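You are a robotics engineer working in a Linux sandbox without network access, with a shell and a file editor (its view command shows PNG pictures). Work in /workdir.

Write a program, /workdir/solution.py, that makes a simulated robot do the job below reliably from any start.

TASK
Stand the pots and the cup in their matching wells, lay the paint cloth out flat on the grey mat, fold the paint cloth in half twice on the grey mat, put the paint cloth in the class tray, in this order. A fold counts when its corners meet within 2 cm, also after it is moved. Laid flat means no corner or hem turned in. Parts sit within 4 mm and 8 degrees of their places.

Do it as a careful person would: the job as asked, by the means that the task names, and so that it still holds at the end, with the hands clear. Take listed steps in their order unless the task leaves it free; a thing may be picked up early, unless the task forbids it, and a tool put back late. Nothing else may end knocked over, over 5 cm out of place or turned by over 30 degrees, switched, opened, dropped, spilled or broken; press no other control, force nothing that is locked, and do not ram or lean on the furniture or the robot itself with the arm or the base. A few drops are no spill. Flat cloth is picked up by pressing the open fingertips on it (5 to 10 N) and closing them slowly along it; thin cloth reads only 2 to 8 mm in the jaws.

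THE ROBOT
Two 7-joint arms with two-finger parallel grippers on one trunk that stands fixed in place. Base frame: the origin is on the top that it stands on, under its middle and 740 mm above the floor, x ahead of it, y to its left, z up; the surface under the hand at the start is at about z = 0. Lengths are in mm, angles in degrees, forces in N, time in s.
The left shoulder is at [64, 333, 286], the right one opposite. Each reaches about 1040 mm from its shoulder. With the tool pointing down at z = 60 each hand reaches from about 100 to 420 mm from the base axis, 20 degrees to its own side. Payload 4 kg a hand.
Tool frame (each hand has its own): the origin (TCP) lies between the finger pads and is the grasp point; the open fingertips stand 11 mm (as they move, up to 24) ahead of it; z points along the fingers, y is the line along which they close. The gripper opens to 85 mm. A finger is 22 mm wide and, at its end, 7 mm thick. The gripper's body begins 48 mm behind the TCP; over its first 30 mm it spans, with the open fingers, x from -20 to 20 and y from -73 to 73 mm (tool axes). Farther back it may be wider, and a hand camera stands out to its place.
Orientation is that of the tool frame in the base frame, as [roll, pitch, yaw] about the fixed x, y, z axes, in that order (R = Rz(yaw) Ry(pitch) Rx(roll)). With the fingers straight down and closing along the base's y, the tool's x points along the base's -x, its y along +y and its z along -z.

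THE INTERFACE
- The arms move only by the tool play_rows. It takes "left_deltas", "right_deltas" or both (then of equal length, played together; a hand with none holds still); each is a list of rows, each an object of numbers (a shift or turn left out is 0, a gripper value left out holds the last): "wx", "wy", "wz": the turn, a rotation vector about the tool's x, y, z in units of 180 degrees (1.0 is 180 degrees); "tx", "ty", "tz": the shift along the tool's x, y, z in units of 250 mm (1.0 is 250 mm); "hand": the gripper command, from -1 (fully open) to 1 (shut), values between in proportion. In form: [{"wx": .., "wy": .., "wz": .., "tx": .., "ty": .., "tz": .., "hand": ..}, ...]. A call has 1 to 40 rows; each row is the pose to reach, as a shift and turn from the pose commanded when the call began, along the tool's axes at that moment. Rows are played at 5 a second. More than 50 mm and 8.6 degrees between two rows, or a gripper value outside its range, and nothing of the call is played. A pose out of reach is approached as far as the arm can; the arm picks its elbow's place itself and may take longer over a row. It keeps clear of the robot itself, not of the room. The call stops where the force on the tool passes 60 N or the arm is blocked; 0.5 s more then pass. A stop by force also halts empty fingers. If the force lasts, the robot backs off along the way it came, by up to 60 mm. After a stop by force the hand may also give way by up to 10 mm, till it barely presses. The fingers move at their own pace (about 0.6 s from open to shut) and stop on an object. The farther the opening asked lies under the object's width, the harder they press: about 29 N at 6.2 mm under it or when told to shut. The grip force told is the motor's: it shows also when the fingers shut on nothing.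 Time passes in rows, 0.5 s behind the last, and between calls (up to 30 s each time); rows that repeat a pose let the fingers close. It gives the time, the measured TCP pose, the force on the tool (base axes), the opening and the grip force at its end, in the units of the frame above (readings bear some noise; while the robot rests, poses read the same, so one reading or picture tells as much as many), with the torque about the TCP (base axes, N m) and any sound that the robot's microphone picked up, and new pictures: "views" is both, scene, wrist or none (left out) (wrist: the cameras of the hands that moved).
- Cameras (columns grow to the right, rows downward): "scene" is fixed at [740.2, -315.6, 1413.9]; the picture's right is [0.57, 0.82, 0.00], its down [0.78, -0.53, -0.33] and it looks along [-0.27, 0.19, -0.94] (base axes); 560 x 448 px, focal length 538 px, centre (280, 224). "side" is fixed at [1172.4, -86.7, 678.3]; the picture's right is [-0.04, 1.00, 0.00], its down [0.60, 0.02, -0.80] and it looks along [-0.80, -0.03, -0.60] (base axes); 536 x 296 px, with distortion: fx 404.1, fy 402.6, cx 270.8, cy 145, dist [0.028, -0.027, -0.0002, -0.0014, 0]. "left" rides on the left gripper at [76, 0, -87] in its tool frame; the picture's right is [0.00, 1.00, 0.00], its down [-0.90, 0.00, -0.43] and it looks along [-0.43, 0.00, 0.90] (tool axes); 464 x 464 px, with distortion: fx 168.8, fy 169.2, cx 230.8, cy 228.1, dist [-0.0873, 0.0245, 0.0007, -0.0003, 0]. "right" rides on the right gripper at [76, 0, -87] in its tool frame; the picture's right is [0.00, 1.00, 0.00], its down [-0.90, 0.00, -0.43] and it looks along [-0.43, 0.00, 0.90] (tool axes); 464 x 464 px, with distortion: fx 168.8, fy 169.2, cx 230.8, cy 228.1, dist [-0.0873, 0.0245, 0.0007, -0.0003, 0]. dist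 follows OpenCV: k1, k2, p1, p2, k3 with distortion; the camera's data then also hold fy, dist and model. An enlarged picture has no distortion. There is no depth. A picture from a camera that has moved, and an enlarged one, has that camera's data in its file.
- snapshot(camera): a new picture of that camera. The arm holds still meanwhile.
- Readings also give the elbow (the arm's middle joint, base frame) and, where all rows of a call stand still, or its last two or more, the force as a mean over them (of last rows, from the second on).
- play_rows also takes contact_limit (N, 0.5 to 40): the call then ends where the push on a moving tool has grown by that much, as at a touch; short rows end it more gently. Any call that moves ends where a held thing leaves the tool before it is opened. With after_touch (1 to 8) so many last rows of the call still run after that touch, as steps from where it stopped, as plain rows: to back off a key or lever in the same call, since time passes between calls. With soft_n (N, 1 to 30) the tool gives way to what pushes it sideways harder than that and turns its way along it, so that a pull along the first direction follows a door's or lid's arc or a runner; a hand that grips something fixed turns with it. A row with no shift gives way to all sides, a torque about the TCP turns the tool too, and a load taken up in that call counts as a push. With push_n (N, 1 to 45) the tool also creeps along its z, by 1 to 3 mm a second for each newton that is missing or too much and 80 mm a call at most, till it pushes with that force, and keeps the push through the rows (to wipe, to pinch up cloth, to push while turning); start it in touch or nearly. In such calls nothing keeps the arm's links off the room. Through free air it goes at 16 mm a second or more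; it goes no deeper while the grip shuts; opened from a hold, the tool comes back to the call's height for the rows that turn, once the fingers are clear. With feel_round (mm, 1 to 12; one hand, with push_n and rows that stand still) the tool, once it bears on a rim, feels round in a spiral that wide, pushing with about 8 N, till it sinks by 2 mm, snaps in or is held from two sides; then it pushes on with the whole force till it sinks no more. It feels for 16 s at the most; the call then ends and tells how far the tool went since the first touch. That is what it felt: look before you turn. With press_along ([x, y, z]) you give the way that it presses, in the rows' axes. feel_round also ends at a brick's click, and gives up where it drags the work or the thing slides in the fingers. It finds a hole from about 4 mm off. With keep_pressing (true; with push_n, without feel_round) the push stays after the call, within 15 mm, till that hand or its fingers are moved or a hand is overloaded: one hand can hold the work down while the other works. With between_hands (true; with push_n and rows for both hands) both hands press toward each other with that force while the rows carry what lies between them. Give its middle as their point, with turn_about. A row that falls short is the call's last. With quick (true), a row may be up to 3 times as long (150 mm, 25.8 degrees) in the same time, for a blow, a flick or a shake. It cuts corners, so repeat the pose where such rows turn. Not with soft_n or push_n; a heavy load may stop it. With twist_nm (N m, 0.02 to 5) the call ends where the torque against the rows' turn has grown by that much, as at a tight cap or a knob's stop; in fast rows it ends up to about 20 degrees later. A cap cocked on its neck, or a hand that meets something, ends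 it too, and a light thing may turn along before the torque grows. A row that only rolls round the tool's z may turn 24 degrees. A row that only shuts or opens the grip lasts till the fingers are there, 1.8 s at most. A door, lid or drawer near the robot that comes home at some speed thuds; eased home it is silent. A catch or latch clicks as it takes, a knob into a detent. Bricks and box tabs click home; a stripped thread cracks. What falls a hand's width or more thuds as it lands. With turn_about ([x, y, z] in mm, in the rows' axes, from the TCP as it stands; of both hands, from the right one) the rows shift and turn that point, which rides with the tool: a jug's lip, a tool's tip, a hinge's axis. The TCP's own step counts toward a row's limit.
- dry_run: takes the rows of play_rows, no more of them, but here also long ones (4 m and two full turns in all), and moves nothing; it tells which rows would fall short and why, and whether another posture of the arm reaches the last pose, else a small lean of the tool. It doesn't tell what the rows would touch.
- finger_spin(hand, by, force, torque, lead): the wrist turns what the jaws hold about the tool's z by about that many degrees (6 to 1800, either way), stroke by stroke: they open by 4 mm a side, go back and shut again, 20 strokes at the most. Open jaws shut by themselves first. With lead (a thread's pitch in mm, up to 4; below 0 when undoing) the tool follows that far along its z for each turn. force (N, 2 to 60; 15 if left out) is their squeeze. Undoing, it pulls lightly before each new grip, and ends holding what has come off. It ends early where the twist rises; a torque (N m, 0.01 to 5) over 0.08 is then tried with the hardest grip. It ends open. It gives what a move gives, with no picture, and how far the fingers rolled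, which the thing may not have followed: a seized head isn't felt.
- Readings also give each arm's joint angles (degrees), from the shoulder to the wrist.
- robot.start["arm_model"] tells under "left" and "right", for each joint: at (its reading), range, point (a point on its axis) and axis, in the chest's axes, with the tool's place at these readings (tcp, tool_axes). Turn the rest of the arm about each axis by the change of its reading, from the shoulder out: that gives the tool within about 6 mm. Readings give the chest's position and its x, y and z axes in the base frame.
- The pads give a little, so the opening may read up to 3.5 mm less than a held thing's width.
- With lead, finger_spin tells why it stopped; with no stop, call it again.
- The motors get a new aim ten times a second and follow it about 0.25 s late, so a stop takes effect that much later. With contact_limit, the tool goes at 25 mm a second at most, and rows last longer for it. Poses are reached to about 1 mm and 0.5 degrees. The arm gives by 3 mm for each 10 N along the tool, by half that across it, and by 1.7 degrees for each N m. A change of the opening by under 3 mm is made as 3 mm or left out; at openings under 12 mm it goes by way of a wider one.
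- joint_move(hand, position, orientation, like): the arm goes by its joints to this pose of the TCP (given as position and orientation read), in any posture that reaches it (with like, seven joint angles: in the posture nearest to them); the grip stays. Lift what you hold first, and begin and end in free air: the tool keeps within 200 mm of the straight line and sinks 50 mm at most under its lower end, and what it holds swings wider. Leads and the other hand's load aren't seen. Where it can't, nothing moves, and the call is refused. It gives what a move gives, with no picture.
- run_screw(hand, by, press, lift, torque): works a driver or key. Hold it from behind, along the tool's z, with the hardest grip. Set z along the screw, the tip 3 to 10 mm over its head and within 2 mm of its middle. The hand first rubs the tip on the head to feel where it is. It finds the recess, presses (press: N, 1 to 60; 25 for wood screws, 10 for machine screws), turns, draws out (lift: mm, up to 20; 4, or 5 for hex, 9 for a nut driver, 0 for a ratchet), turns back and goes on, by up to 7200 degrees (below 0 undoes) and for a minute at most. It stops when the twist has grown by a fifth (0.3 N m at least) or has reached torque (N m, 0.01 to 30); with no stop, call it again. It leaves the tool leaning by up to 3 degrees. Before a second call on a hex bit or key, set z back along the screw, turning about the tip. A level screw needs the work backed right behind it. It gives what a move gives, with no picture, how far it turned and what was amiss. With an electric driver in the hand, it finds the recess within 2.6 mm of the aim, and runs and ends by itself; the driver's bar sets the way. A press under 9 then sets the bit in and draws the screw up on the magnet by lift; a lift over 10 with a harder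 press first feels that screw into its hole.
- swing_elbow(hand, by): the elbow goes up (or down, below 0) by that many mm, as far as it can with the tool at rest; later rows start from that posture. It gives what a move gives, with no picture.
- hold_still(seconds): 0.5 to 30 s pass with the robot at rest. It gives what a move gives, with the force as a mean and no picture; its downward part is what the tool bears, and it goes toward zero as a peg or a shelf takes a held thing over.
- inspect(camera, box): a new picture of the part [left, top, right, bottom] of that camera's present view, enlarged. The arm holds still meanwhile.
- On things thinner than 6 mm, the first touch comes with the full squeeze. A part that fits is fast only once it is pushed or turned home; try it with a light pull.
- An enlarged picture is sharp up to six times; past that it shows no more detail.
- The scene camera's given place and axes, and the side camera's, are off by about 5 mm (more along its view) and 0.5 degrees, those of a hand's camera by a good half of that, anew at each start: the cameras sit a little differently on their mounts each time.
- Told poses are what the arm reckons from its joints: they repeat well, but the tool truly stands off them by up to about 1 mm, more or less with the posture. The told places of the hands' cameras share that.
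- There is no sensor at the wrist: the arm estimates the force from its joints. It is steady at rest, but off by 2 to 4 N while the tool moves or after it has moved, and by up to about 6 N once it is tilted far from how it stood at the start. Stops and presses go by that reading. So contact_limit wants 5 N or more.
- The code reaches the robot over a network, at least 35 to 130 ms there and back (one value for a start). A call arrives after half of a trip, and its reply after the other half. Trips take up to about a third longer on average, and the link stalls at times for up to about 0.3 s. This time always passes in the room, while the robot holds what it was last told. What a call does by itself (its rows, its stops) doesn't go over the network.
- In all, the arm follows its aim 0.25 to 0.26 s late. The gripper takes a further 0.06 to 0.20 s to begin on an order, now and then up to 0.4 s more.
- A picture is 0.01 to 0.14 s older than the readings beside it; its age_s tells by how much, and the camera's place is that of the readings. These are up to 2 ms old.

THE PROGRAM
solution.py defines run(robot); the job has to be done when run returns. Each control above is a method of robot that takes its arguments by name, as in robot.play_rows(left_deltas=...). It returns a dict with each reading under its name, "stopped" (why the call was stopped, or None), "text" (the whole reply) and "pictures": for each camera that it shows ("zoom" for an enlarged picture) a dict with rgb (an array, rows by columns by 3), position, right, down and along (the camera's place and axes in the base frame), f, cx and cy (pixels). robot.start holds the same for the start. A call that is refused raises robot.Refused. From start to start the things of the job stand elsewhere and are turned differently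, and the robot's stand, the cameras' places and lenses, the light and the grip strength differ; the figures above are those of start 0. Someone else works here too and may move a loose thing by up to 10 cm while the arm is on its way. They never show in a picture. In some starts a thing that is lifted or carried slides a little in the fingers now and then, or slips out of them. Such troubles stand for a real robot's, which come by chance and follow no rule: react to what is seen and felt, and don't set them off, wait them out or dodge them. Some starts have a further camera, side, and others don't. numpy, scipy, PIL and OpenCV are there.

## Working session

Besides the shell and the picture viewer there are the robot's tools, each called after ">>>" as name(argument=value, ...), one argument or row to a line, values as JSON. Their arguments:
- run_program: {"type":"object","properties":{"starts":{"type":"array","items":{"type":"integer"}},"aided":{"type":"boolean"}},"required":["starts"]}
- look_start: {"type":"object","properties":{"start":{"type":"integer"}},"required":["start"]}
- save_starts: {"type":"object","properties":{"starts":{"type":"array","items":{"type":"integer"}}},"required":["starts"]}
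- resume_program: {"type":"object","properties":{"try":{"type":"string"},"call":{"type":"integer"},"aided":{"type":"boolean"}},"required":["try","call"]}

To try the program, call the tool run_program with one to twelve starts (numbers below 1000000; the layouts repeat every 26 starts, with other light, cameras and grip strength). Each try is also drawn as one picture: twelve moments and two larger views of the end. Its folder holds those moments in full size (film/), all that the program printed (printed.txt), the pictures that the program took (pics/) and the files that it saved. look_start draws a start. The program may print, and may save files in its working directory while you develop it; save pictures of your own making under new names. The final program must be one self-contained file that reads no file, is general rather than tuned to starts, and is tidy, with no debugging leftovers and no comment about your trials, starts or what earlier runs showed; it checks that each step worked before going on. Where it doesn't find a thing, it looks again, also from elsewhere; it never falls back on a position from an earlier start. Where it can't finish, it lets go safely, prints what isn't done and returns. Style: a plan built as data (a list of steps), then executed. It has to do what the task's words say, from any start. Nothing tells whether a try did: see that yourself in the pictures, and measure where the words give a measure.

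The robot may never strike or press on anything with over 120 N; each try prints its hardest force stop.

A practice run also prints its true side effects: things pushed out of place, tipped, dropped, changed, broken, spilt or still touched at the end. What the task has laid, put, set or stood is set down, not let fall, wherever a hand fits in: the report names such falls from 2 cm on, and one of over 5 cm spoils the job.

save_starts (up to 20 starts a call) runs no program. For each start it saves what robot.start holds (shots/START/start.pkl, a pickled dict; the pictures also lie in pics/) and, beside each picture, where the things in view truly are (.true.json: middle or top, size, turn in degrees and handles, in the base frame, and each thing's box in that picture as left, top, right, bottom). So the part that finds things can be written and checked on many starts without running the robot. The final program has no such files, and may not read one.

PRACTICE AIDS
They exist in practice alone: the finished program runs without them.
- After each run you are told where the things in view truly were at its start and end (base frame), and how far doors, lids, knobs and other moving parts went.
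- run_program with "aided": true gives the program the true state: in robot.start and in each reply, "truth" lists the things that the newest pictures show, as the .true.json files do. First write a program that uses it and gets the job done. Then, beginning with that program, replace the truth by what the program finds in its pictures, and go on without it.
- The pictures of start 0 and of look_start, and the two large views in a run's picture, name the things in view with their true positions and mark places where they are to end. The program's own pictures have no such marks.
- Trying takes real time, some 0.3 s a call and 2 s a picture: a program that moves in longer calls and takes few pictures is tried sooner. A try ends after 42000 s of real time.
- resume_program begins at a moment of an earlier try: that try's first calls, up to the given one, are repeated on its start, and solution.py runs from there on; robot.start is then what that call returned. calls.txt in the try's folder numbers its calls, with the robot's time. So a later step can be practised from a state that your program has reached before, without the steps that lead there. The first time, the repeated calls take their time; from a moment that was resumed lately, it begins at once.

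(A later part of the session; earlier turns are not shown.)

```bash
cd /workdir; cat src/d_pots.py
```

```text
CAMERA_ON_TOOL = np.array([76.0, 0.0, -87.0])
PARK = {"left": Pose((400, 540, 330), 150), "right": Pose((460, -470, 330), 110)}
REST = Pose((420, -250, 250), 180)
ROBOT_POSTS = np.array([(0, 0, 48, 50), (52, -11, 15, 105), (52, 11, 15, 105), (25, 0, 28, 105), (-10, 0, 28, 200),
                        (-50, 0, 32, 400), (-100, 0, 50, 900), (60, -330, 58, 340), (60, 330, 58, 340)], float)
SURVEY_LOOKS = [[((400, -330), 90), ((290, -130), 130)],
                [((520, -150), 90), ((360, -430), 60), ((230, -30), 170)],
                [((560, -400), 120), ((400, 50), 120), ((300, -200), 200)]]
TILTS = (0, -4, 4, *range(-56, -7, 8), *range(8, 57, 8))


def other(hand):
    return HANDS[hand == "left"]


def look_pose(hand, target, height, yaw):
    """The pose in which the hand's camera stands straight over a place."""
    pose = Pose((0, 0, 0), yaw)
    return wound(hand, pose.but(p=at(target, height) - pose.axes @ CAMERA_ON_TOOL))


def tool_pose(hand, point, yaw, tilt, depth):
    """The pose with a point this far ahead of the TCP, tilted about the line along which the jaws close."""
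    pose = Pose((0, 0, 0), yaw, tilt * along(yaw))
    return wound(hand, pose.but(p=point - depth * pose.axes[:, 2]))


@functools.lru_cache
def hand_balls(gap):
    """Balls (x, y, z, radius in the tool frame) that cover the open hand and the wrist."""
    balls = [(0, 0, -68, 21), (76, 0, -87, 25), (40, 0, -100, 25), (0, 0, -112, 38), (0, 0, -145, 46),
             (0, 0, -190, 50), (60, 0, -170, 35), (0, 0, -250, 50), (0, 0, -310, 60)]
    for side in (-1, 1):
        balls += [(x, side * (gap / 2 + 3.5), z, 4) for x in (-8, 0, 8) for z in (20, 12)]
        balls += [(0, side * (gap / 2 + 6), -2, 12), (0, side * (gap / 2 + 16), -32, 18)]
        balls += [(0, side * y, -68, 21) for y in (25, 48)]
    return np.array(balls, float)


def clearance(pose, gap, posts):
    """The least room between the hand and upright posts (x, y, radius, top)."""
    balls = hand_balls(gap)
    centres = pose.p + balls[:, :3] @ pose.axes.T
    beside = np.hypot(centres[:, :1] - posts[:, 0], centres[:, 1:2] - posts[:, 1]) - posts[:, 2]
    above = centres[:, 2:] - posts[:, 3]
    distance = np.where((beside > 0) | (above > 0), np.hypot(np.maximum(beside, 0), np.maximum(above, 0)),
                        np.maximum(beside, above))
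    return float((distance - balls[:, 3:]).min(initial=1000.0))


def cloth_posts(views):
    """Upright posts that fill the heap of cloth."""
    grid = Grid(*TABLE, 4.0)
    seen = [view.sample(view.clear, grid.points()) for view in views]
    tops = np.zeros(grid.x.shape)
    for z in (5, 20, 35):
        cloth = [view.sample(np.maximum(view.paints["beige"], view.paints["red"]), grid.points(z)) for view in views]
        likely = np.min([1 - shown * (1 - share) for shown, share in zip(seen, cloth)], axis=0) * np.max(seen, axis=0)
        labels, _ = ndimage.label(ndimage.binary_opening(cv2.blur(likely, (3, 3)) > 0.4, np.ones((3, 3))))
        tops[labels == 1 + np.argmax(np.bincount(labels.ravel(), minlength=2)[1:])] = z + 10
    tops = np.maximum(tops, np.minimum(80, 8 * ndimage.distance_transform_edt(tops > 0)))
    keep = (tops > 0) & (np.indices(tops.shape) % 2 == 0).all(axis=0)
    return np.column_stack([grid.x[keep], grid.y[keep], np.full(keep.sum(), 7.0), tops[keep]])


class Hold:
    """How a vessel sits in a hand: at which of its heights, how far ahead of the TCP, and at what tilt."""

    def __init__(self, hand, vessel, lie, yaw, tilt, slope, depth):
        self.hand, self.vessel, self.tilt, self.slope, self.depth = hand, vessel, tilt, slope, depth
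        self.level = vessel.height / 2 if slope else vessel.height - 14
        self.hang = math.hypot(vessel.height / 2, vessel.rim) if slope else self.level
        self.width = 2 * float(np.interp((self.level + 11) / vessel.height, *vessel.profile))
        self.open = round(2 * vessel.rim + 16)
        self.point = lie.centre + (self.level - vessel.height / 2) * lie.axis
        self.grasp = tool_pose(hand, self.point, yaw, tilt, depth)

    def pose(self, point, yaw, slope):
        """The hand's pose that has the held point there, with the vessel at that slope."""
        return tool_pose(self.hand, point, yaw, self.tilt - self.slope + slope, self.depth)


Goal = collections.namedtuple("Goal", "point yaw slope in_well")


class PotWork:
    """Stands the pots and the cup in their wells."""

    def __init__(self, rig):
        self.rig = rig
        self.tray = None
        self.lies = {}
        self.stood = set()
        self.upset = set()
        self.ruled_out = collections.defaultdict(list)
        self.cloth = np.zeros((0, 4))

    def way_to(self, hand, pose):
        """A way for the hand that stays above everything on the table."""
        here = self.rig.pose(hand)
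        if norm((pose.p - here.p)[:2]) < 15 and abs(pose.yaw - here.yaw) < 15:
            return [pose]
        lifted = here.but(z=max(here.p[2], 115))
        return [lifted] + swing(hand, lifted, pose.but(z=max(pose.p[2], 115))) + [pose]

    def look(self, hand, pose, gap=None):
        self.rig.move({hand: self.way_to(hand, pose)}, gap=gap, rest=1, views="wrist")
        return self.rig.view(hand)

    def park(self, hand):
        if norm(self.rig.pose(hand).p - PARK[hand].p) > 30:
            self.rig.move({hand: self.way_to(hand, PARK[hand])})

    def barred(self, vessel):
        """Circles in which the vessel isn't looked for from afar."""
        wells = [(*self.tray.well(v), 36) for v in POTS + [CUP] if v is vessel or vessel not in self.upset]
        return wells + [post[:3] for post in ROBOT_POSTS] + self.ruled_out[vessel]

    def survey(self, looks):
        """Looks over the table from above and notes where the vessels and the cloth are."""
        rig, views = self.rig, []
        for target, yaw in looks:
            here = {hand: rig.pose(hand) for hand in HANDS}
            goal = {"right": look_pose("right", target, 400, yaw), "left": PARK["left"]}
            rig.move({hand: [here[hand].but(z=max(here[hand].p[2], 150)), goal[hand]] for hand in HANDS},
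                     gap=FULL_GAP, rest=1, views="wrist")
            views.append(rig.view("right"))
        self.cloth = cloth_posts(views)
        self.tray = self.tray or find_tray(views)
        for vessel in (set(POTS + [CUP]) - self.stood) if self.tray else ():
            place, sure = find_vessel(views, vessel, Grid(*TABLE, 3.0), self.barred(vessel))
            log("survey", vessel.name, place, round(sure, 2), true_xy(rig, vessel))  #D
            if sure > 0.35:
                self.lies[vessel] = Lie(at(place, vessel.height / 2), UP, 0.0)

    def look_at_tray(self, yaw, height=205.0):
        view = self.look("right", look_pose("right", self.tray.dots()[2], height, yaw))
        dots = find_dots(view, self.tray, 10)
        if len(dots) < 3:
            self.tray = find_tray([view]) or self.tray
            dots = find_dots(view, self.tray, 10)
        return view, dots

    def find_wells(self):
        """Finds the tray; its marks, seen closely from several sides, also tell how the camera sits."""
        for looks in SURVEY_LOOKS:
            self.survey(looks)
            sightings = []
            for yaw, height in ((90, 260), (90, 190), (175, 190), (260, 200)) if self.tray else ():
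                view, dots = self.look_at_tray(yaw, height)
                if len(dots) >= 3:
                    sightings.append((view, dots))
                    self.tray = fit_tray(self.tray, sightings[-1:], False)[0]
            if len(sightings) >= 2:
                tray, mount, miss = fit_tray(self.tray, sightings, True)
                log("tray", tray.centre.round(2), round(tray.yaw, 2), tray.paints, mount.round(2), miss)  #D
                if miss < 2:
                    self.tray, self.rig.mount["right"] = tray, mount
                    return
            self.tray = None
        raise Trouble("the tray's wells weren't found")

    def check_tray(self):
        """Looks where the tray is now, and returns that view."""
        yaw = self.tray.yaw + (90 if self.rig.pose("right").yaw < 180 else 270)
        for height in (205, 380, 205):
            view, dots = self.look_at_tray(yaw, height)
            if len(dots) >= 3 and height < 300:
                tray = fit_tray(self.tray, [(view, dots)], False)[0]
                log("  tray check", len(dots), (tray.dots() - self.tray.dots())[[0, 4], :2].round(1).tolist())  #D
                if np.abs(tray.dots() - self.tray.dots()).max() > 0.8:
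                    self.tray = tray
                break
        return view

    def tray_stays(self):
        """Whether the marks that show past the held vessel are still where they were."""
        view = self.rig.view("right")
        misses = [norm(pixel - view.pixels(self.tray.dots()[k])) for k, pixel in find_dots(view, self.tray, 10).items()]
        log("  dots", np.round(misses, 2))  #D
        return bool(misses) and np.median(misses) < 2.5

    def posts(self, but):
        """The table, the tray and the other vessels."""
        posts = [(300, 0, 2000, 0), (*self.tray.place(Tray.BAY), 135, Tray.FLOOR)]
        posts += [(*self.tray.place((u, v)), 15, Tray.TOP) for u in (-106, -90, -74) for v in np.linspace(-109, 109, 15)]
        walls = [(117, v) for v in range(-120, 121, 6)] + [(u, v) for u in range(-60, 120, 6) for v in (-120, 120)]
        posts += [(*self.tray.place(uv), 4, Tray.TOP) for uv in walls]
        for vessel, lie in self.lies.items():
            radius = vessel.rim + 1 + norm(lie.axis[:2]) * vessel.height / 3
            posts += [(*lie.centre[:2], radius, lie.centre[2] + vessel.height / 2)] * (vessel is not but)
        posts += [(*self.tray.well(v), v.rim + 1, v.height + Tray.FLOOR) for v in self.stood - {but}]
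        return np.array(posts, float)

    def holds(self, hand, vessel, lie):
        """The ways to grip the vessel that leave room for the hand, each with its cost."""
        slope = math.degrees(math.acos(np.clip(lie.axis[2], -1, 1)))
        turns = [(heading(lie.axis), slope), (heading(lie.axis) + 180, -slope)]
        if abs(lie.axis[2]) > 0.98:
            turns = [(yaw, end) for yaw in range(0, 360, 10) for end in ((0,) if slope < 90 else (180, -180))]
        posts, here, found = self.posts(vessel), self.rig.pose(hand), []
        for (yaw, slope), tilt, depth in itertools.product(turns, TILTS, (13, 17, 21, 24)[:4 if len(turns) == 2 else 3]):
            hold = Hold(hand, vessel, lie, yaw, tilt, slope, depth)
            spare = posture(hand, hold.grasp)[1]
            if spare < 2 or depth == 17 and not slope:
                continue
            room, own, soft = (clearance(hold.grasp, hold.open, near) for near in (posts, ROBOT_POSTS, self.cloth))
            if room > 1.5 and own > -14:
                found.append((2.0 * max(14 - room, 0) * (not slope) + 1.5 * max(20 - own, 0) + 3.0 * max(8 - soft, 0)
                              + 0.5 * abs(tilt) + 0.08 * max(18 - spare, 0) ** 2 + 2.0 * (depth - 13)
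                              + 0.03 * abs(hold.grasp.yaw - here.yaw), hold))
        return sorted(found, key=lambda option: option[0])

    def best_goal(self, hold, wells=True):
        """Where to take a held vessel, with the cost: its well, else upright on the mat, else lying there."""
        vessel, posts, options = hold.vessel, self.posts(hold.vessel), []
        if wells and hold.hand == "right" and not hold.slope:
            point = at(self.tray.well(vessel), Tray.FLOOR + hold.level)
            options += [(0, Goal(point, self.tray.yaw + turn, 0, True)) for turn in (90, 270)]
        for spot in (self.tray.place((u, v)) for v in (310, 390) for u in (-60, -150, 30)):
            if all(norm(lie.centre[:2] - spot) > 90 for v, lie in self.lies.items() if v is not vessel):
                bearing = heading(spot - SHOULDER[hold.hand][:2])
                options += [(100, Goal(at(spot, hold.level), bearing + turn, 0, False)) for turn in range(30, 331, 30)]
                options += [(200, Goal(at(spot, vessel.rim), bearing + turn, math.copysign(90, hold.slope), False))
                            for turn in (90, 270) if hold.slope]
        ranked = sorted(((cost + 0.05 * abs(hold.pose(*goal[:3]).yaw - hold.grasp.yaw), goal) for cost, goal in options
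                         if abs(hold.tilt - hold.slope + goal.slope) < 73), key=lambda option: option[0])
        for cost, goal in ranked:
            poses = [hold.pose(goal.point, goal.yaw, slope) for slope in (goal.slope, hold.slope)]
            if (min(posture(hold.hand, pose)[1] for pose in poses) > (6 if goal.in_well else 14)
                    and clearance(poses[0], round(hold.width + 10), posts) > 1):
                return cost, goal
        return math.inf, None

    def carry_way(self, hold, start, goal):
        """The way of a held vessel to over its goal, just clear of what stands between."""
        hand, options = hold.hand, []
        posts = np.vstack([self.posts(hold.vessel), self.cloth])
        over = hold.pose(goal.point, goal.yaw, hold.slope)
        round_the_heap = hold.pose(at(self.tray.place((-80, 160)), 0), goal.yaw, hold.slope)
        for stops in ([start, over], [start, round_the_heap, over])[:1 + goal.in_well]:
            way = [start] + [pose for a, b in zip(stops, stops[1:]) for pose in swing(hand, a, b)]
            poses = [a.toward(b, share) for a, b in zip(way, way[1:]) for share in np.linspace(0, 1, 6)]
            line = np.array([pose.p + hold.depth * pose.axes[:, 2] for pose in poses])[:, :2]
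            gaps = np.linalg.norm(line[:, None] - posts[:, :2], axis=2) - posts[:, 2] - hold.vessel.rim
            close = gaps.min(axis=0) < np.clip(np.minimum(gaps[0], gaps[-1]) - 4, 2, 20)
            z = posts[close, 3].max() + 10 + hold.hang - hold.depth * start.axes[2, 2]
            z = max(z, hold.grasp.p[2] + 12)
            while z < 200 and min(clearance(pose.but(z=z), round(hold.width), posts) for pose in poses[::2]) < 7:
                z += 10
            options.append((z + 0.15 * np.linalg.norm(np.diff(line, axis=0), axis=1).sum(), [p.but(z=z) for p in way]))
        way = min(options, key=lambda option: option[0])[1]
        if goal.slope != hold.slope:
            high = at(goal.point, hold.hang + 10)
            way += [hold.pose(high, goal.yaw, slope) for slope in np.linspace(hold.slope, goal.slope, 5)]
        return way

    def plan(self, hand, vessel, lie):
        """A hold and a goal for which the robot finds the whole way in reach, or None."""
        holds, refused = self.holds(hand, vessel, lie), []
        while holds and len(refused) < 12:
            options = []
            for cost, hold in holds:
                if options and cost > min(option[0] for option in options):
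                    break
                more, goal = self.best_goal(hold)
                options.append((cost + more, hold, goal))
            _, hold, goal = min(options, key=lambda option: option[0])
            if goal is None:
                break
            log("  try", hand, round(hold.grasp.yaw), hold.tilt, round(hold.slope), hold.depth, goal, round(_, 1))  #D
            way = self.way_to(hand, hold.grasp.shifted(50 * UP)) + [hold.grasp]
            if self.rig.reachable({hand: way + self.carry_way(hold, hold.grasp, goal) + [hold.pose(*goal[:3])]}):
                return hold, goal
            refused.append(hold)
            if len(refused) != 2 or not self.rig.reset_elbow(hand, PARK[hand] if hand == "left" else REST):
                holds = [(cost, h) for cost, h in holds
                         if abs(h.grasp.yaw - hold.grasp.yaw) > 25 or abs(h.tilt - hold.tilt) > 10]
        return None

    def sight(self, hold, lie):
        """Hovers over a standing vessel and tells where the hand's camera sees it, or None."""
        vessel = hold.vessel
        view = self.look(hold.hand, hold.grasp.but(z=vessel.height + 50), hold.open)
        place, sure = find_vessel([view], vessel, Grid.around(lie.centre, 170, 2.0), self.barred(vessel))
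        seen = fit_vessel([view], vessel, at(place, vessel.height / 2), UP, (5, 0, 0))
        log("  sight", vessel.name, round(sure, 2), seen.centre.round(1), round(seen.score, 2), true_xy(self.rig, vessel))  #D
        return seen if sure > 0.4 and seen.score > (0.75 if norm(seen.centre - lie.centre) < 30 else 0.5) else None

    def examine(self, vessel, near):
        """Looks at a vessel closely from three sides; returns how it lies, or None."""
        hand, views = "right", []
        posts, target = np.vstack([self.posts(vessel), self.cloth, ROBOT_POSTS]), at(near, 25)
        poses = [tool_pose(hand, target, yaw, tilt, depth) for yaw in range(0, 360, 20)
                 for tilt in range(-40, 41, 10) for depth in (85, 130)]
        poses = [pose for pose in poses if posture(hand, pose)[1] > 10 and clearance(pose, FULL_GAP, posts) > 20]
        for _ in range(9):
            def merit(pose):
                camera = pose.p + pose.axes @ CAMERA_ON_TOOL - target
                apart = min((norm(unit(camera) - unit(view.position - target)) for view in views), default=0.0)
                return (min(apart, 0.7) + 0.5 * min(unit(camera)[2], 0.85) - norm(camera) / 400
                        - norm(pose.lean) / 300 - abs(pose.yaw - self.rig.pose(hand).yaw) / 1200)

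            if len(views) == 3 or not poses:
                break
            pose = max(poses, key=merit)
            poses = [p for p in poses if abs(p.yaw - pose.yaw) > 25 or norm(p.lean - pose.lean) > 15]
            if self.rig.reachable({hand: self.way_to(hand, pose)}):
                views.append(self.look(hand, pose, FULL_GAP))
        lie = fit_any_lie(views, vessel, near) if len(views) > 1 else None
        log("  examine", vessel.name, len(views), lie, true_xy(self.rig, vessel))  #D
        return lie if lie and lie.score > 0.72 else None

    def lower(self, hand, pose):
        """Goes down to a pose or to the first touch; returns how high above the pose that was."""
        for _ in range(4):
            before = self.rig.now[hand + "_ft_force"][2]
            stopped = self.rig.move({hand: pose}, speed=25, contact_limit=8)
            if not stopped or self.rig.now[hand + "_ft_force"][2] > min(before + 3, 4):
                break
        return self.rig.pose(hand).p[2] - pose.p[2]

    def grip(self, hold):
        """Closes the hand on the vessel; tells whether it holds it."""
        rig, hand = self.rig, hold.hand
        rig.move({hand: self.way_to(hand, hold.grasp.shifted(32 * UP))}, gap=hold.open)
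        if self.lower(hand, hold.grasp) < 4:
            rig.move({hand: hold.grasp}, gap=hold.width - hold.vessel.squeeze, rest=1)
            if self.holding(hold) and rig.gap(hand) < 2 * hold.vessel.rim + 3:
                return True
        self.let_go(hold)
        return False

    def holding(self, hold):
        return self.rig.gap(hold.hand) > hold.width - hold.vessel.squeeze + 1.8

    def let_go(self, hold):
        here = self.rig.pose(hold.hand)
        gap = 2 * hold.vessel.rim + 10
        self.rig.play({hold.hand: [(here, gap)] * 2 + [(here.shifted(k * 15 * UP), gap) for k in (1, 2, 4)]})

    def insert(self, hold, goal):
        """Lowers the held vessel into its well; tells whether it went in."""
        rig, hand = self.rig, hold.hand
        if not self.tray_stays():
            self.check_tray()
            goal = goal._replace(point=at(self.tray.well(hold.vessel), goal.point[2]),
                                 yaw=goal.yaw + wrap(2 * (self.tray.yaw + 90 - goal.yaw)) / 2)
            rig.move({hand: self.way_to(hand, hold.pose(*goal[:3]).shifted(60 * UP))})
        floor = hold.pose(*goal[:3]).shifted(-2 * UP)
        height = self.lower(hand, floor)
        log("  insert height", round(height, 2))  #D
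        if 12 < height < 32 and self.holding(hold):
            down = [float(v) for v in rig.pose(hand).axes.T @ -UP]
            rig.move({hand: rig.pose(hand)}, rest=1, push_n=10, feel_round=4, press_along=down)
            return rig.pose(hand).p[2] - floor.p[2] < max(12, height - 10)
        return height <= 12

    def move_vessel(self, hold, goal):
        """Takes the vessel to its goal; returns the place at which it was set down, or None."""
        rig, hand = self.rig, hold.hand
        if not self.grip(hold):
            return hold.point
        while goal:
            rig.move({hand: self.carry_way(hold, rig.pose(hand), goal)}, speed=170, rest=1, views="wrist")
            log("  over goal", goal.point.round(1), true_xy(rig, hold.vessel))  #D
            if not self.holding(hold):
                break
            if not goal.in_well:
                self.lower(hand, hold.pose(*goal[:3]).shifted(-4 * UP))
            elif not self.insert(hold, goal) and self.holding(hold):
                log("  insert failed")  #D
                rig.move({hand: rig.pose(hand).shifted(20 * UP)})
                goal = self.best_goal(hold, wells=False)[1]
                continue
            held = self.holding(hold)
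            self.let_go(hold)
            return goal.point if held else None
        log("  DROPPED")  #D
        self.let_go(hold)
        return None

    def is_seated(self, vessel, view):
        """Whether the view shows the vessel upright in its well."""
        shown = vessel._replace(height=vessel.height + Tray.FLOOR - Tray.TOP, foot=vessel.foot + 1.2)
        centre = at(self.tray.well(vessel), Tray.TOP + shown.height / 2)
        lie = fit_vessel([view], shown, centre, UP, (3, 0, 0))
        log("  seated?", vessel.name, (lie.centre - centre)[:2].round(1), round(lie.score, 2), true_xy(self.rig, vessel))  #D
        return lie.score > 0.7 and norm(lie.centre - centre) < 4

    def locate(self, vessel, searches):
        """Searches for a vessel whose place isn't known; at last it may be at its own well."""
        self.survey(SURVEY_LOOKS[searches % len(SURVEY_LOOKS)])
        if vessel in self.upset and (vessel not in self.lies or searches % 2):
            self.lies[vessel] = Lie(at(self.tray.well(vessel), vessel.height / 2), UP, 0.0)

    def stand(self, vessel):
        searches = 0
        for _ in range(24):
            if vessel not in self.lies:
                self.locate(vessel, searches)
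                searches += 1
                continue
            lie = noted = self.lies.pop(vessel)
            if vessel in self.upset:
                if norm(noted.centre[:2] - self.tray.centre) < 200 and self.is_seated(vessel, self.check_tray()):
                    self.stood.add(vessel)
                    return
                lie = self.examine(vessel, noted.centre)
                if lie is None:
                    self.ruled_out[vessel].append((*noted.centre[:2], 25))
                    continue
            plan = self.plan("right", vessel, lie)
            if plan is None:
                self.park("right")
                plan = self.plan("left", vessel, lie)
            if plan is None:
                self.ruled_out[vessel].append((*lie.centre[:2], 25))
                continue
            hold, goal = plan
            if vessel not in self.upset:
                lie = self.sight(hold, noted)
                if lie is None or norm(lie.centre - noted.centre) > 15:
                    self.lies[vessel] = lie or noted
                    self.upset |= {vessel} if lie is None else set()
                    self.park("left")
                    continue
                hold = Hold(hold.hand, vessel, lie, hold.grasp.yaw, hold.tilt, 0, hold.depth)
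            place = self.move_vessel(hold, goal)
            self.park("left")
            self.ruled_out[vessel].clear()
            self.upset.add(vessel)
            if place is not None:
                self.lies[vessel] = Lie(at(place, vessel.height / 2), UP, 0.0)
        raise Trouble("the %s isn't in its well" % vessel.name)
```

```bash
cd /workdir && ls && wc -l src/* && cat build.sh
```

```text
build.sh
cd.py
cl.sh
corners.py
dev.py
ex.sh
fake.py
lg.py
looks.py
mont.py
pics
pin.py
runs
sh.sh
shots
sights.py
solution.py
src
start0
sum.sh
t1.py
t10.py
t11.py
t12.py
t13.py
t14.py
t2.py
t3.py
t4.py
t5.py
t6.py
t7.py
t8.py
t9.py
tile.py
v
   263 src/a_motion.py
   121 src/b_camera.py
   239 src/c_rigid.py
   436 src/d_pots.py
    18 src/e1.py
    46 src/e10.py
   135 src/e11.py
    19 src/e12.py
    36 src/e13.py
    73 src/e14.py
    14 src/e2.py
    15 src/e3.py
     8 src/e4.py
   102 src/e5.py
    68 src/e6.py
   105 src/e7.py
    79 src/e8.py
   130 src/e9.py
   176 src/f_sight.py
   251 src/g_hands.py
   301 src/g_work.py
   167 src/old_c_rigid.txt
   293 src/old_d_pots.txt
   151 src/old_f_hands.txt
   189 src/old_f_hands2.txt
    61 src/x_base.py
    42 src/x_dev.py
    63 src/x_lab.py
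  3601 total
#!/bin/sh
cd /workdir/src && cat a_motion.py b_camera.py c_rigid.py d_pots.py $(ls f_*.py g_*.py 2>/dev/null) x_dev.py $1.py > ../solution.py && cd .. && python3 -c "import solution"
```

```bash
cd /workdir && cat src/a_motion.py src/b_camera.py
```

```text
import collections
import copy
import functools
import itertools
import math

import cv2
import numpy as np
from scipy import ndimage, optimize
from scipy.spatial.transform import Rotation

HANDS = ("left", "right")
SHOULDER = {"left": np.array([60.0, 330.0, 286.0]), "right": np.array([60.0, -330.0, 286.0])}
UPPER_ARM, FOREARM, WRIST_TO_TCP = 421.0, 314.0, 309.5
FINGERS_DOWN = np.diag([-1.0, 1.0, -1.0])
FULL_GAP = 85.0
ROWS_PER_S = 5


def norm(v):
    return float(np.linalg.norm(v))


def unit(v):
    v = np.asarray(v, float)
    return v / max(norm(v), 1e-9)


def heading(v):
    return math.degrees(math.atan2(v[1], v[0]))


def along(degrees):
    return np.array([math.cos(math.radians(degrees)), math.sin(math.radians(degrees))])


def cross(a, b):
    return np.array([a[1] * b[2] - a[2] * b[1], a[2] * b[0] - a[0] * b[2], a[0] * b[1] - a[1] * b[0]])


def wrap(degrees):
    return (degrees + 180.0) % 360.0 - 180.0


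def at(xy, z):
    return np.array([xy[0], xy[1], z], float)


def tip_ahead(gap):
    """How far the fingertips stand ahead of the TCP at this opening."""
    return 24.3 - 57.2 * (1 - math.sqrt(1 - (gap / 114.3 - 0.09) ** 2))


class Pose:
    """A tool pose: the fingers point down, turned by yaw, then leant over.

    At yaw 0 the jaws close along y and the camera is on the -x side. Yaw is not wrapped, so
    that it also tells how the wrist is wound. lean is a level vector in degrees that points
    to where the wrist leans."""

    def __init__(self, p, yaw, lean=(0.0, 0.0)):
        self.p, self.yaw, self.lean = np.array(p, float), float(yaw), np.array(lean, float)

    def axes(self):
        tilt = cv2.Rodrigues(np.radians([-self.lean[1], self.lean[0], 0.0]))[0]
        return tilt @ cv2.Rodrigues(np.radians([0.0, 0.0, self.yaw]))[0] @ FINGERS_DOWN

    def but(self, p=None, z=None, yaw=None, lean=None):
        p = self.p if p is None else p
        return Pose(p if z is None else at(p, z), self.yaw if yaw is None else yaw,
                    self.lean if lean is None else lean)

    def shifted(self, by):
        return self.but(p=self.p + by)

    def toward(self, other, share):
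        return Pose(self.p + (other.p - self.p) * share, self.yaw + (other.yaw - self.yaw) * share,
                    self.lean + (other.lean - self.lean) * share)


def azimuth(hand, pose):
    return heading(pose.p - WRIST_TO_TCP * pose.axes[:, 2] - SHOULDER[hand])


def wound(hand, pose):
    """The same pose, with the winding of the yaw that the wrist's range allows."""
    base = azimuth(hand, pose)
    return pose.but(yaw=base + (pose.yaw - base) % 360.0)


def posture(hand, pose):
    """Joint angles with the elbow up, and the degrees to spare at the tightest joint."""
    axes = pose.axes
    tool = axes[:, 2]
    reach = pose.p - WRIST_TO_TCP * tool - SHOULDER[hand]
    span = norm(reach)
    cosine = (span ** 2 - UPPER_ARM ** 2 - FOREARM ** 2) / (2 * UPPER_ARM * FOREARM)
    if abs(cosine) >= 1:
        return None, -abs(span - 490.0) / 5
    elbow = math.acos(cosine)
    shoulder = math.acos(reach[2] / span) - math.atan2(FOREARM * math.sin(elbow), UPPER_ARM + FOREARM * cosine)
    out = unit(at(reach, 0))
    side = cross([0, 0, 1], out)
    fore = out * math.sin(shoulder + elbow) + at((0, 0), math.cos(shoulder + elbow))
    hinge = unit(cross(fore, tool))
    twist = math.degrees(math.atan2(cross(side, hinge) @ fore, side @ hinge))
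    bend = math.degrees(math.acos(np.clip(fore @ tool, -1, 1)))
    roll = math.degrees(math.atan2(cross(hinge, -axes[:, 1]) @ tool, -hinge @ axes[:, 1]))
    expected = heading(out) + 180.0 - pose.yaw
    roll = expected + wrap(roll - expected)
    sign = 1 if hand == "left" else -1
    joints = [-sign * heading(out), math.degrees(shoulder), 0.0, math.degrees(elbow), sign * twist, bend, sign * roll]
    spare = min(145 - joints[3], joints[3] - 12, 117 - bend, bend, 175 - abs(roll), 175 - abs(twist))
    return joints, spare


def swing(hand, start, end):
    """Poses from start to end that take the wrist round the arm's base, with the lean turning along."""
    def polar(pose):
        wrist = (pose.p - WRIST_TO_TCP * pose.axes[:, 2] - SHOULDER[hand])[:2]
        lean = [pose.lean @ along(pose.yaw), pose.lean @ along(pose.yaw + 90)]
        return np.array([norm(wrist), heading(wrist), pose.p[2], pose.yaw, *lean])

    a, b = polar(start), polar(end)
    count = 1 + int(max(abs(b[1] - a[1]) / 15, abs(b[3] - a[3]) / 40))
    poses = []
    for k in range(1, count + 1):
        radius, bearing, z, yaw, ahead, aside = a + (b - a) * k / count
        pose = Pose((0, 0, 0), yaw, ahead * along(yaw) + aside * along(yaw + 90))
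        wrist = SHOULDER[hand][:2] + radius * along(bearing)
        poses.append(pose.but(p=wrist + WRIST_TO_TCP * pose.axes[:2, 2], z=z))
    return poses


class Trouble(Exception):
    """A step that can't be done."""


class Rig:
    """Moves the two arms through poses in the base frame."""

    def __init__(self, robot):
        self.robot = robot
        self.now = robot.start
        self.aim = {}
        self.mount = {hand: np.zeros(6) for hand in HANDS}

    def call(self, name, **arguments):
        reply = getattr(self.robot, name)(**arguments)
        if "left_position" in reply:
            self.now = reply
        return reply

    def pose(self, hand):
        axes = Rotation.from_euler("xyz", self.now[hand + "_orientation"], degrees=True).as_matrix()
        up = -axes[:, 2]
        pose = Pose(self.now[hand + "_position"], 0.0, unit(up[:2]) * math.degrees(math.acos(min(up[2], 1.0))))
        yaw = heading((pose.axes @ FINGERS_DOWN).T @ -axes[:, 0])
        roll = self.now[hand + "_joint angles"][6] * (1 if hand == "left" else -1)
        expected = azimuth(hand, pose.but(yaw=yaw)) + 180.0 - roll
        return pose.but(yaw=expected + wrap(yaw - expected))

    def gap(self, hand):
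        return self.now[hand + "_finger_gap"]

    def origin(self, hand):
        """The commanded pose: the reading, unless the hand was left pressing on something."""
        return self.aim.get(hand) or self.pose(hand)

    def rows(self, hand, track):
        start = self.origin(hand)
        back = start.axes.T
        rows = []
        for pose, gap in track:
            shift = back @ (pose.p - start.p) / 250.0
            turn = Rotation.from_matrix(back @ pose.axes).as_rotvec() / math.pi
            row = dict(zip(("tx", "ty", "tz", "wx", "wy", "wz"), map(float, [*shift, *turn])))
            if gap is not None:
                row["hand"] = float(np.clip(1 - 2 * gap / FULL_GAP, -1, 1))
            rows.append(row)
        return rows

    def play(self, tracks, pressing=False, **options):
        """Plays a (pose, gap) for each row; returns why it was stopped, or None."""
        for first in range(0, len(next(iter(tracks.values()))), 40):
            parts = {hand: track[first:first + 40] for hand, track in tracks.items()}
            reply = self.call("play_rows", **{h + "_deltas": self.rows(h, t) for h, t in parts.items()}, **options)
            for hand, part in parts.items():
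                self.aim[hand] = part[-1][0] if pressing and not reply["stopped"] else None
            trace(self, tracks)  #D
            if reply["stopped"]:
                return reply["stopped"]
        return None

    def tracks(self, ways, speed, gap=None, turn_rate=40.0):
        """Rows through each hand's list of poses, with the hands in step."""
        here = {hand: self.origin(hand) for hand in ways}
        tracks = {hand: [] for hand in ways}
        for stage in zip(*ways.values()):
            goal = dict(zip(ways, stage))
            seconds = max(max(norm(goal[h].p - here[h].p) / speed,
                              math.hypot(goal[h].yaw - here[h].yaw, norm(goal[h].lean - here[h].lean)) / turn_rate)
                          for h in ways)
            count = max(1, math.ceil(seconds * ROWS_PER_S))
            for hand in ways:
                tracks[hand] += [(here[hand].toward(goal[hand], (k + 1) / count), gap) for k in range(count)]
            here = goal
        return tracks

    def move(self, ways, speed=220.0, gap=None, rest=0, **options):
        ways = {hand: way if isinstance(way, list) else [way] for hand, way in ways.items()}
        tracks = self.tracks(ways, speed, gap)
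        return self.play({hand: track + track[-1:] * rest for hand, track in tracks.items()}, **options)

    def jump(self, hand, pose, like=None):
        """Goes by the joints to a pose, with the elbow up."""
        self.call("joint_move", hand=hand, position=[float(v) for v in pose.p],
                  orientation=[float(v) for v in Rotation.from_matrix(pose.axes).as_euler("xyz", degrees=True)],
                  like=[float(v) for v in (like or posture(hand, pose)[0])])
        self.aim[hand] = None

    def reset_elbow(self, hand, pose, limit=22):
        """If the elbow has wandered to the side, goes to a pose in free air with it up again."""
        if abs(self.now[hand + "_joint angles"][2]) < limit:
            return False
        here = self.pose(hand)
        self.move({hand: here.but(z=max(here.p[2], 220))})
        try:
            self.jump(hand, pose)
        except self.robot.Refused as why:
            log("   jump refused", why)  #D
            return False
        trace(self, [hand], "elbow")  #D
        return True

    def reachable(self, ways):
        """Whether the robot itself finds every pose of these ways in reach and clear of its body."""
        rows = {hand + "_deltas": self.rows(hand, [(pose, None) for pose in way]) for hand, way in ways.items()}
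        try:
            text = self.call("dry_run", **rows)["text"]
            log("   dry:", text[:150])  #D
            return "fall short" not in text
        except self.robot.Refused as why:
            log("   dry refused", why)  #D
            return False

    def view(self, camera):
        """The camera's picture from the last call, or else a new one."""
        picture = (self.now.get("pictures") or {}).get(camera)
        return self.as_view(camera, picture or self.call("snapshot", camera=camera)["pictures"][camera])

    def as_view(self, camera, picture):
        return View(picture, self.gap(camera)).remounted(self.mount[camera]) if camera in HANDS else View(picture)

    def zoom(self, camera, centre, radius):
        """An enlarged picture of a circle on the table."""
        view = self.view(camera)
        pixels = view.pixels([at(centre + radius * along(turn), 0) for turn in range(0, 360, 30)])
        size = view.rgb.shape[1::-1]
        box = np.clip([pixels.min(axis=0), pixels.max(axis=0)], 0, size).round().astype(int).ravel().tolist()
        return self.as_view(camera, self.call("inspect", camera=camera, box=box)["pictures"]["zoom"])


WOOD = np.array([166.0, 136.0, 97.0])


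def ramp(value, zero, one):
    return np.clip((value - zero) / (one - zero), 0.0, 1.0)


class View:
    """One picture with its camera."""

    def __init__(self, picture, gap=None):
        self.rgb = np.asarray(picture["rgb"]).astype(np.float32)
        self.position = np.array(picture["position"], float)
        self.axes = np.array([picture["right"], picture["down"], picture["along"]], float)
        self.focal = np.array([picture["f"], picture.get("fy") or picture["f"]], float)
        self.centre = np.array([picture["cx"], picture["cy"]], float)
        self.dist = np.array(picture["dist"] if picture.get("dist") is not None else np.zeros(5), float)
        self.clear = np.ones(self.rgb.shape[:2], np.float32)
        if gap is not None:
            self.clear[self.fingers(gap)] = 0

    def fingers(self, gap):
        """The part of a hand camera's picture that its own gripper covers at this opening."""
        rows, columns = np.indices(self.rgb.shape[:2])
        across = np.abs(columns - self.centre[0]) / self.focal[0]
        pad = gap / 252.0
        edge = np.interp(across, (pad - 0.03, pad - 0.02, pad + 0.11, pad + 0.25, pad + 0.5, 1.4),
                         (0.6, 0.08, 0.08, 0.31, 0.35, 0.85))
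        return (rows - self.centre[1]) / self.focal[1] > edge

    def remounted(self, error):
        """This view with the camera shifted (mm) and turned (degrees) along its own axes."""
        view = copy.copy(self)
        view.position = self.position + error[:3] @ self.axes
        view.axes = Rotation.from_rotvec(error[3:], degrees=True).as_matrix().T @ self.axes
        return view

    def pixels(self, points):
        """Where points of the base frame show; far outside for points behind the camera."""
        local = (np.asarray(points, float) - self.position) @ self.axes.T
        depth = np.maximum(local[..., 2], 1e-3)
        x, y = local[..., 0] / depth, local[..., 1] / depth
        r2 = np.minimum(x * x + y * y, 9.0)
        k1, k2, p1, p2, k3 = self.dist
        radial = 1 + r2 * (k1 + r2 * (k2 + r2 * k3))
        bent = np.stack([x * radial + 2 * p1 * x * y + p2 * (r2 + 2 * x * x),
                         y * radial + p1 * (r2 + 2 * y * y) + 2 * p2 * x * y], -1)
        return np.clip(bent * self.focal + self.centre - 0.5, -5000, 5000)

    def sample(self, image, points):
        """The image's values at a two-dimensional array of points, 0 where they don't show."""
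        pixels = self.pixels(points).astype(np.float32)
        return cv2.remap(image, pixels[..., 0], pixels[..., 1], cv2.INTER_LINEAR, borderValue=0)

    def shade(self):
        return np.log(self.rgb + 20.0)

    def tones(self):
        """Logarithms of red and of blue over green, and of the brightness, balanced on the wood."""
        rgb = cv2.GaussianBlur(self.rgb, (0, 0), 0.6) + 6.0
        table = Grid((0, -500), (620, 300), 8.0).points()
        seen = self.sample(rgb, table)[self.sample(self.clear, table) > 0.99]
        red, blue = seen[:, 0] / seen[:, 1], seen[:, 2] / seen[:, 1]
        wood = seen[(red > 1.08) & (red < 1.45) & (blue > 0.55) & (blue < 0.83)]
        if len(wood) > 100:
            rgb = rgb * ((WOOD + 6.0) / np.median(wood, axis=0)).astype(np.float32)
        r, g, b = np.log(rgb).transpose(2, 0, 1)
        return r - g, b - g, g - np.float32(math.log(WOOD[1] + 6.0))

    def paints(self):
        """For each paint, how much each pixel looks like it."""
        red, blue, light = self.tones
        level = np.clip(128 + 80 * light * self.clear, 0, 255).astype(np.uint8)
        light = light - np.clip((cv2.medianBlur(level, 121) - np.float32(128)) / 80, -0.6, 0.3)
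        plain = ramp(np.abs(red), 0.17, 0.10) * ramp(blue, -0.24, -0.15) * ramp(blue, 0.30, 0.20)
        dull = ramp(red, -0.17, -0.10) * ramp(red, 0.40, 0.30) * ramp(blue, -0.48, -0.38) * ramp(blue, 0.30, 0.20)
        return {"white": plain * ramp(blue, -0.13, -0.07) * ramp(light, 0.12, 0.32),
                "black": np.maximum(plain * ramp(light, -0.15, -0.30), dull * ramp(light, -0.55, -0.80)),
                "yellow": ramp(red, 0.26, 0.16) * ramp(red, -0.20, -0.12) * ramp(blue + red, -0.30, -0.44),
                "red": ramp(red, 0.48, 0.70),
                "blue": ramp(blue, 0.22, 0.42),
                "green": ramp(red, -0.12, -0.25) * ramp(blue, -0.02, -0.12),
                "teal": ramp(red, -0.35, -0.55) * ramp(blue, -0.15, -0.08) * ramp(blue, 0.35, 0.25),
                "beige": (ramp(red, 0.15, 0.10) * ramp(red, -0.06, -0.02) * ramp(blue, -0.06, -0.10)
                          * ramp(blue, -0.45, -0.38))}


class Grid:
    """A level raster in the base frame: rows run along x, columns along y."""

    def __init__(self, low, high, step):
        self.low, self.step = np.array(low, float), step
        self.x, self.y = np.meshgrid(np.arange(low[0], high[0], step), np.arange(low[1], high[1], step), indexing="ij")

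    @classmethod
    def around(cls, centre, radius, step):
        return cls(np.asarray(centre)[:2] - radius, np.asarray(centre)[:2] + radius, step)

    def points(self, z=0.0):
        return np.stack([self.x, self.y, np.full(self.x.shape, float(z))], -1)

    def place(self, cells):
        return self.low + np.asarray(cells, float) * self.step

    def cell(self, xy):
        return (np.asarray(xy, float)[..., :2] - self.low) / self.step

    def peak(self, score):
        cell = np.unravel_index(np.argmax(score), score.shape)
        return self.place(cell), float(score[cell])

    def ring_mean(self, image, outer, inner=-1.0):
        reach = int(outer / self.step)
        distance = np.hypot(*np.mgrid[-reach:reach + 1, -reach:reach + 1]) * self.step
        kernel = ((distance <= outer) & (distance > inner)).astype(np.float32)
        return cv2.filter2D(image, -1, kernel / kernel.sum(), borderType=cv2.BORDER_CONSTANT)
```

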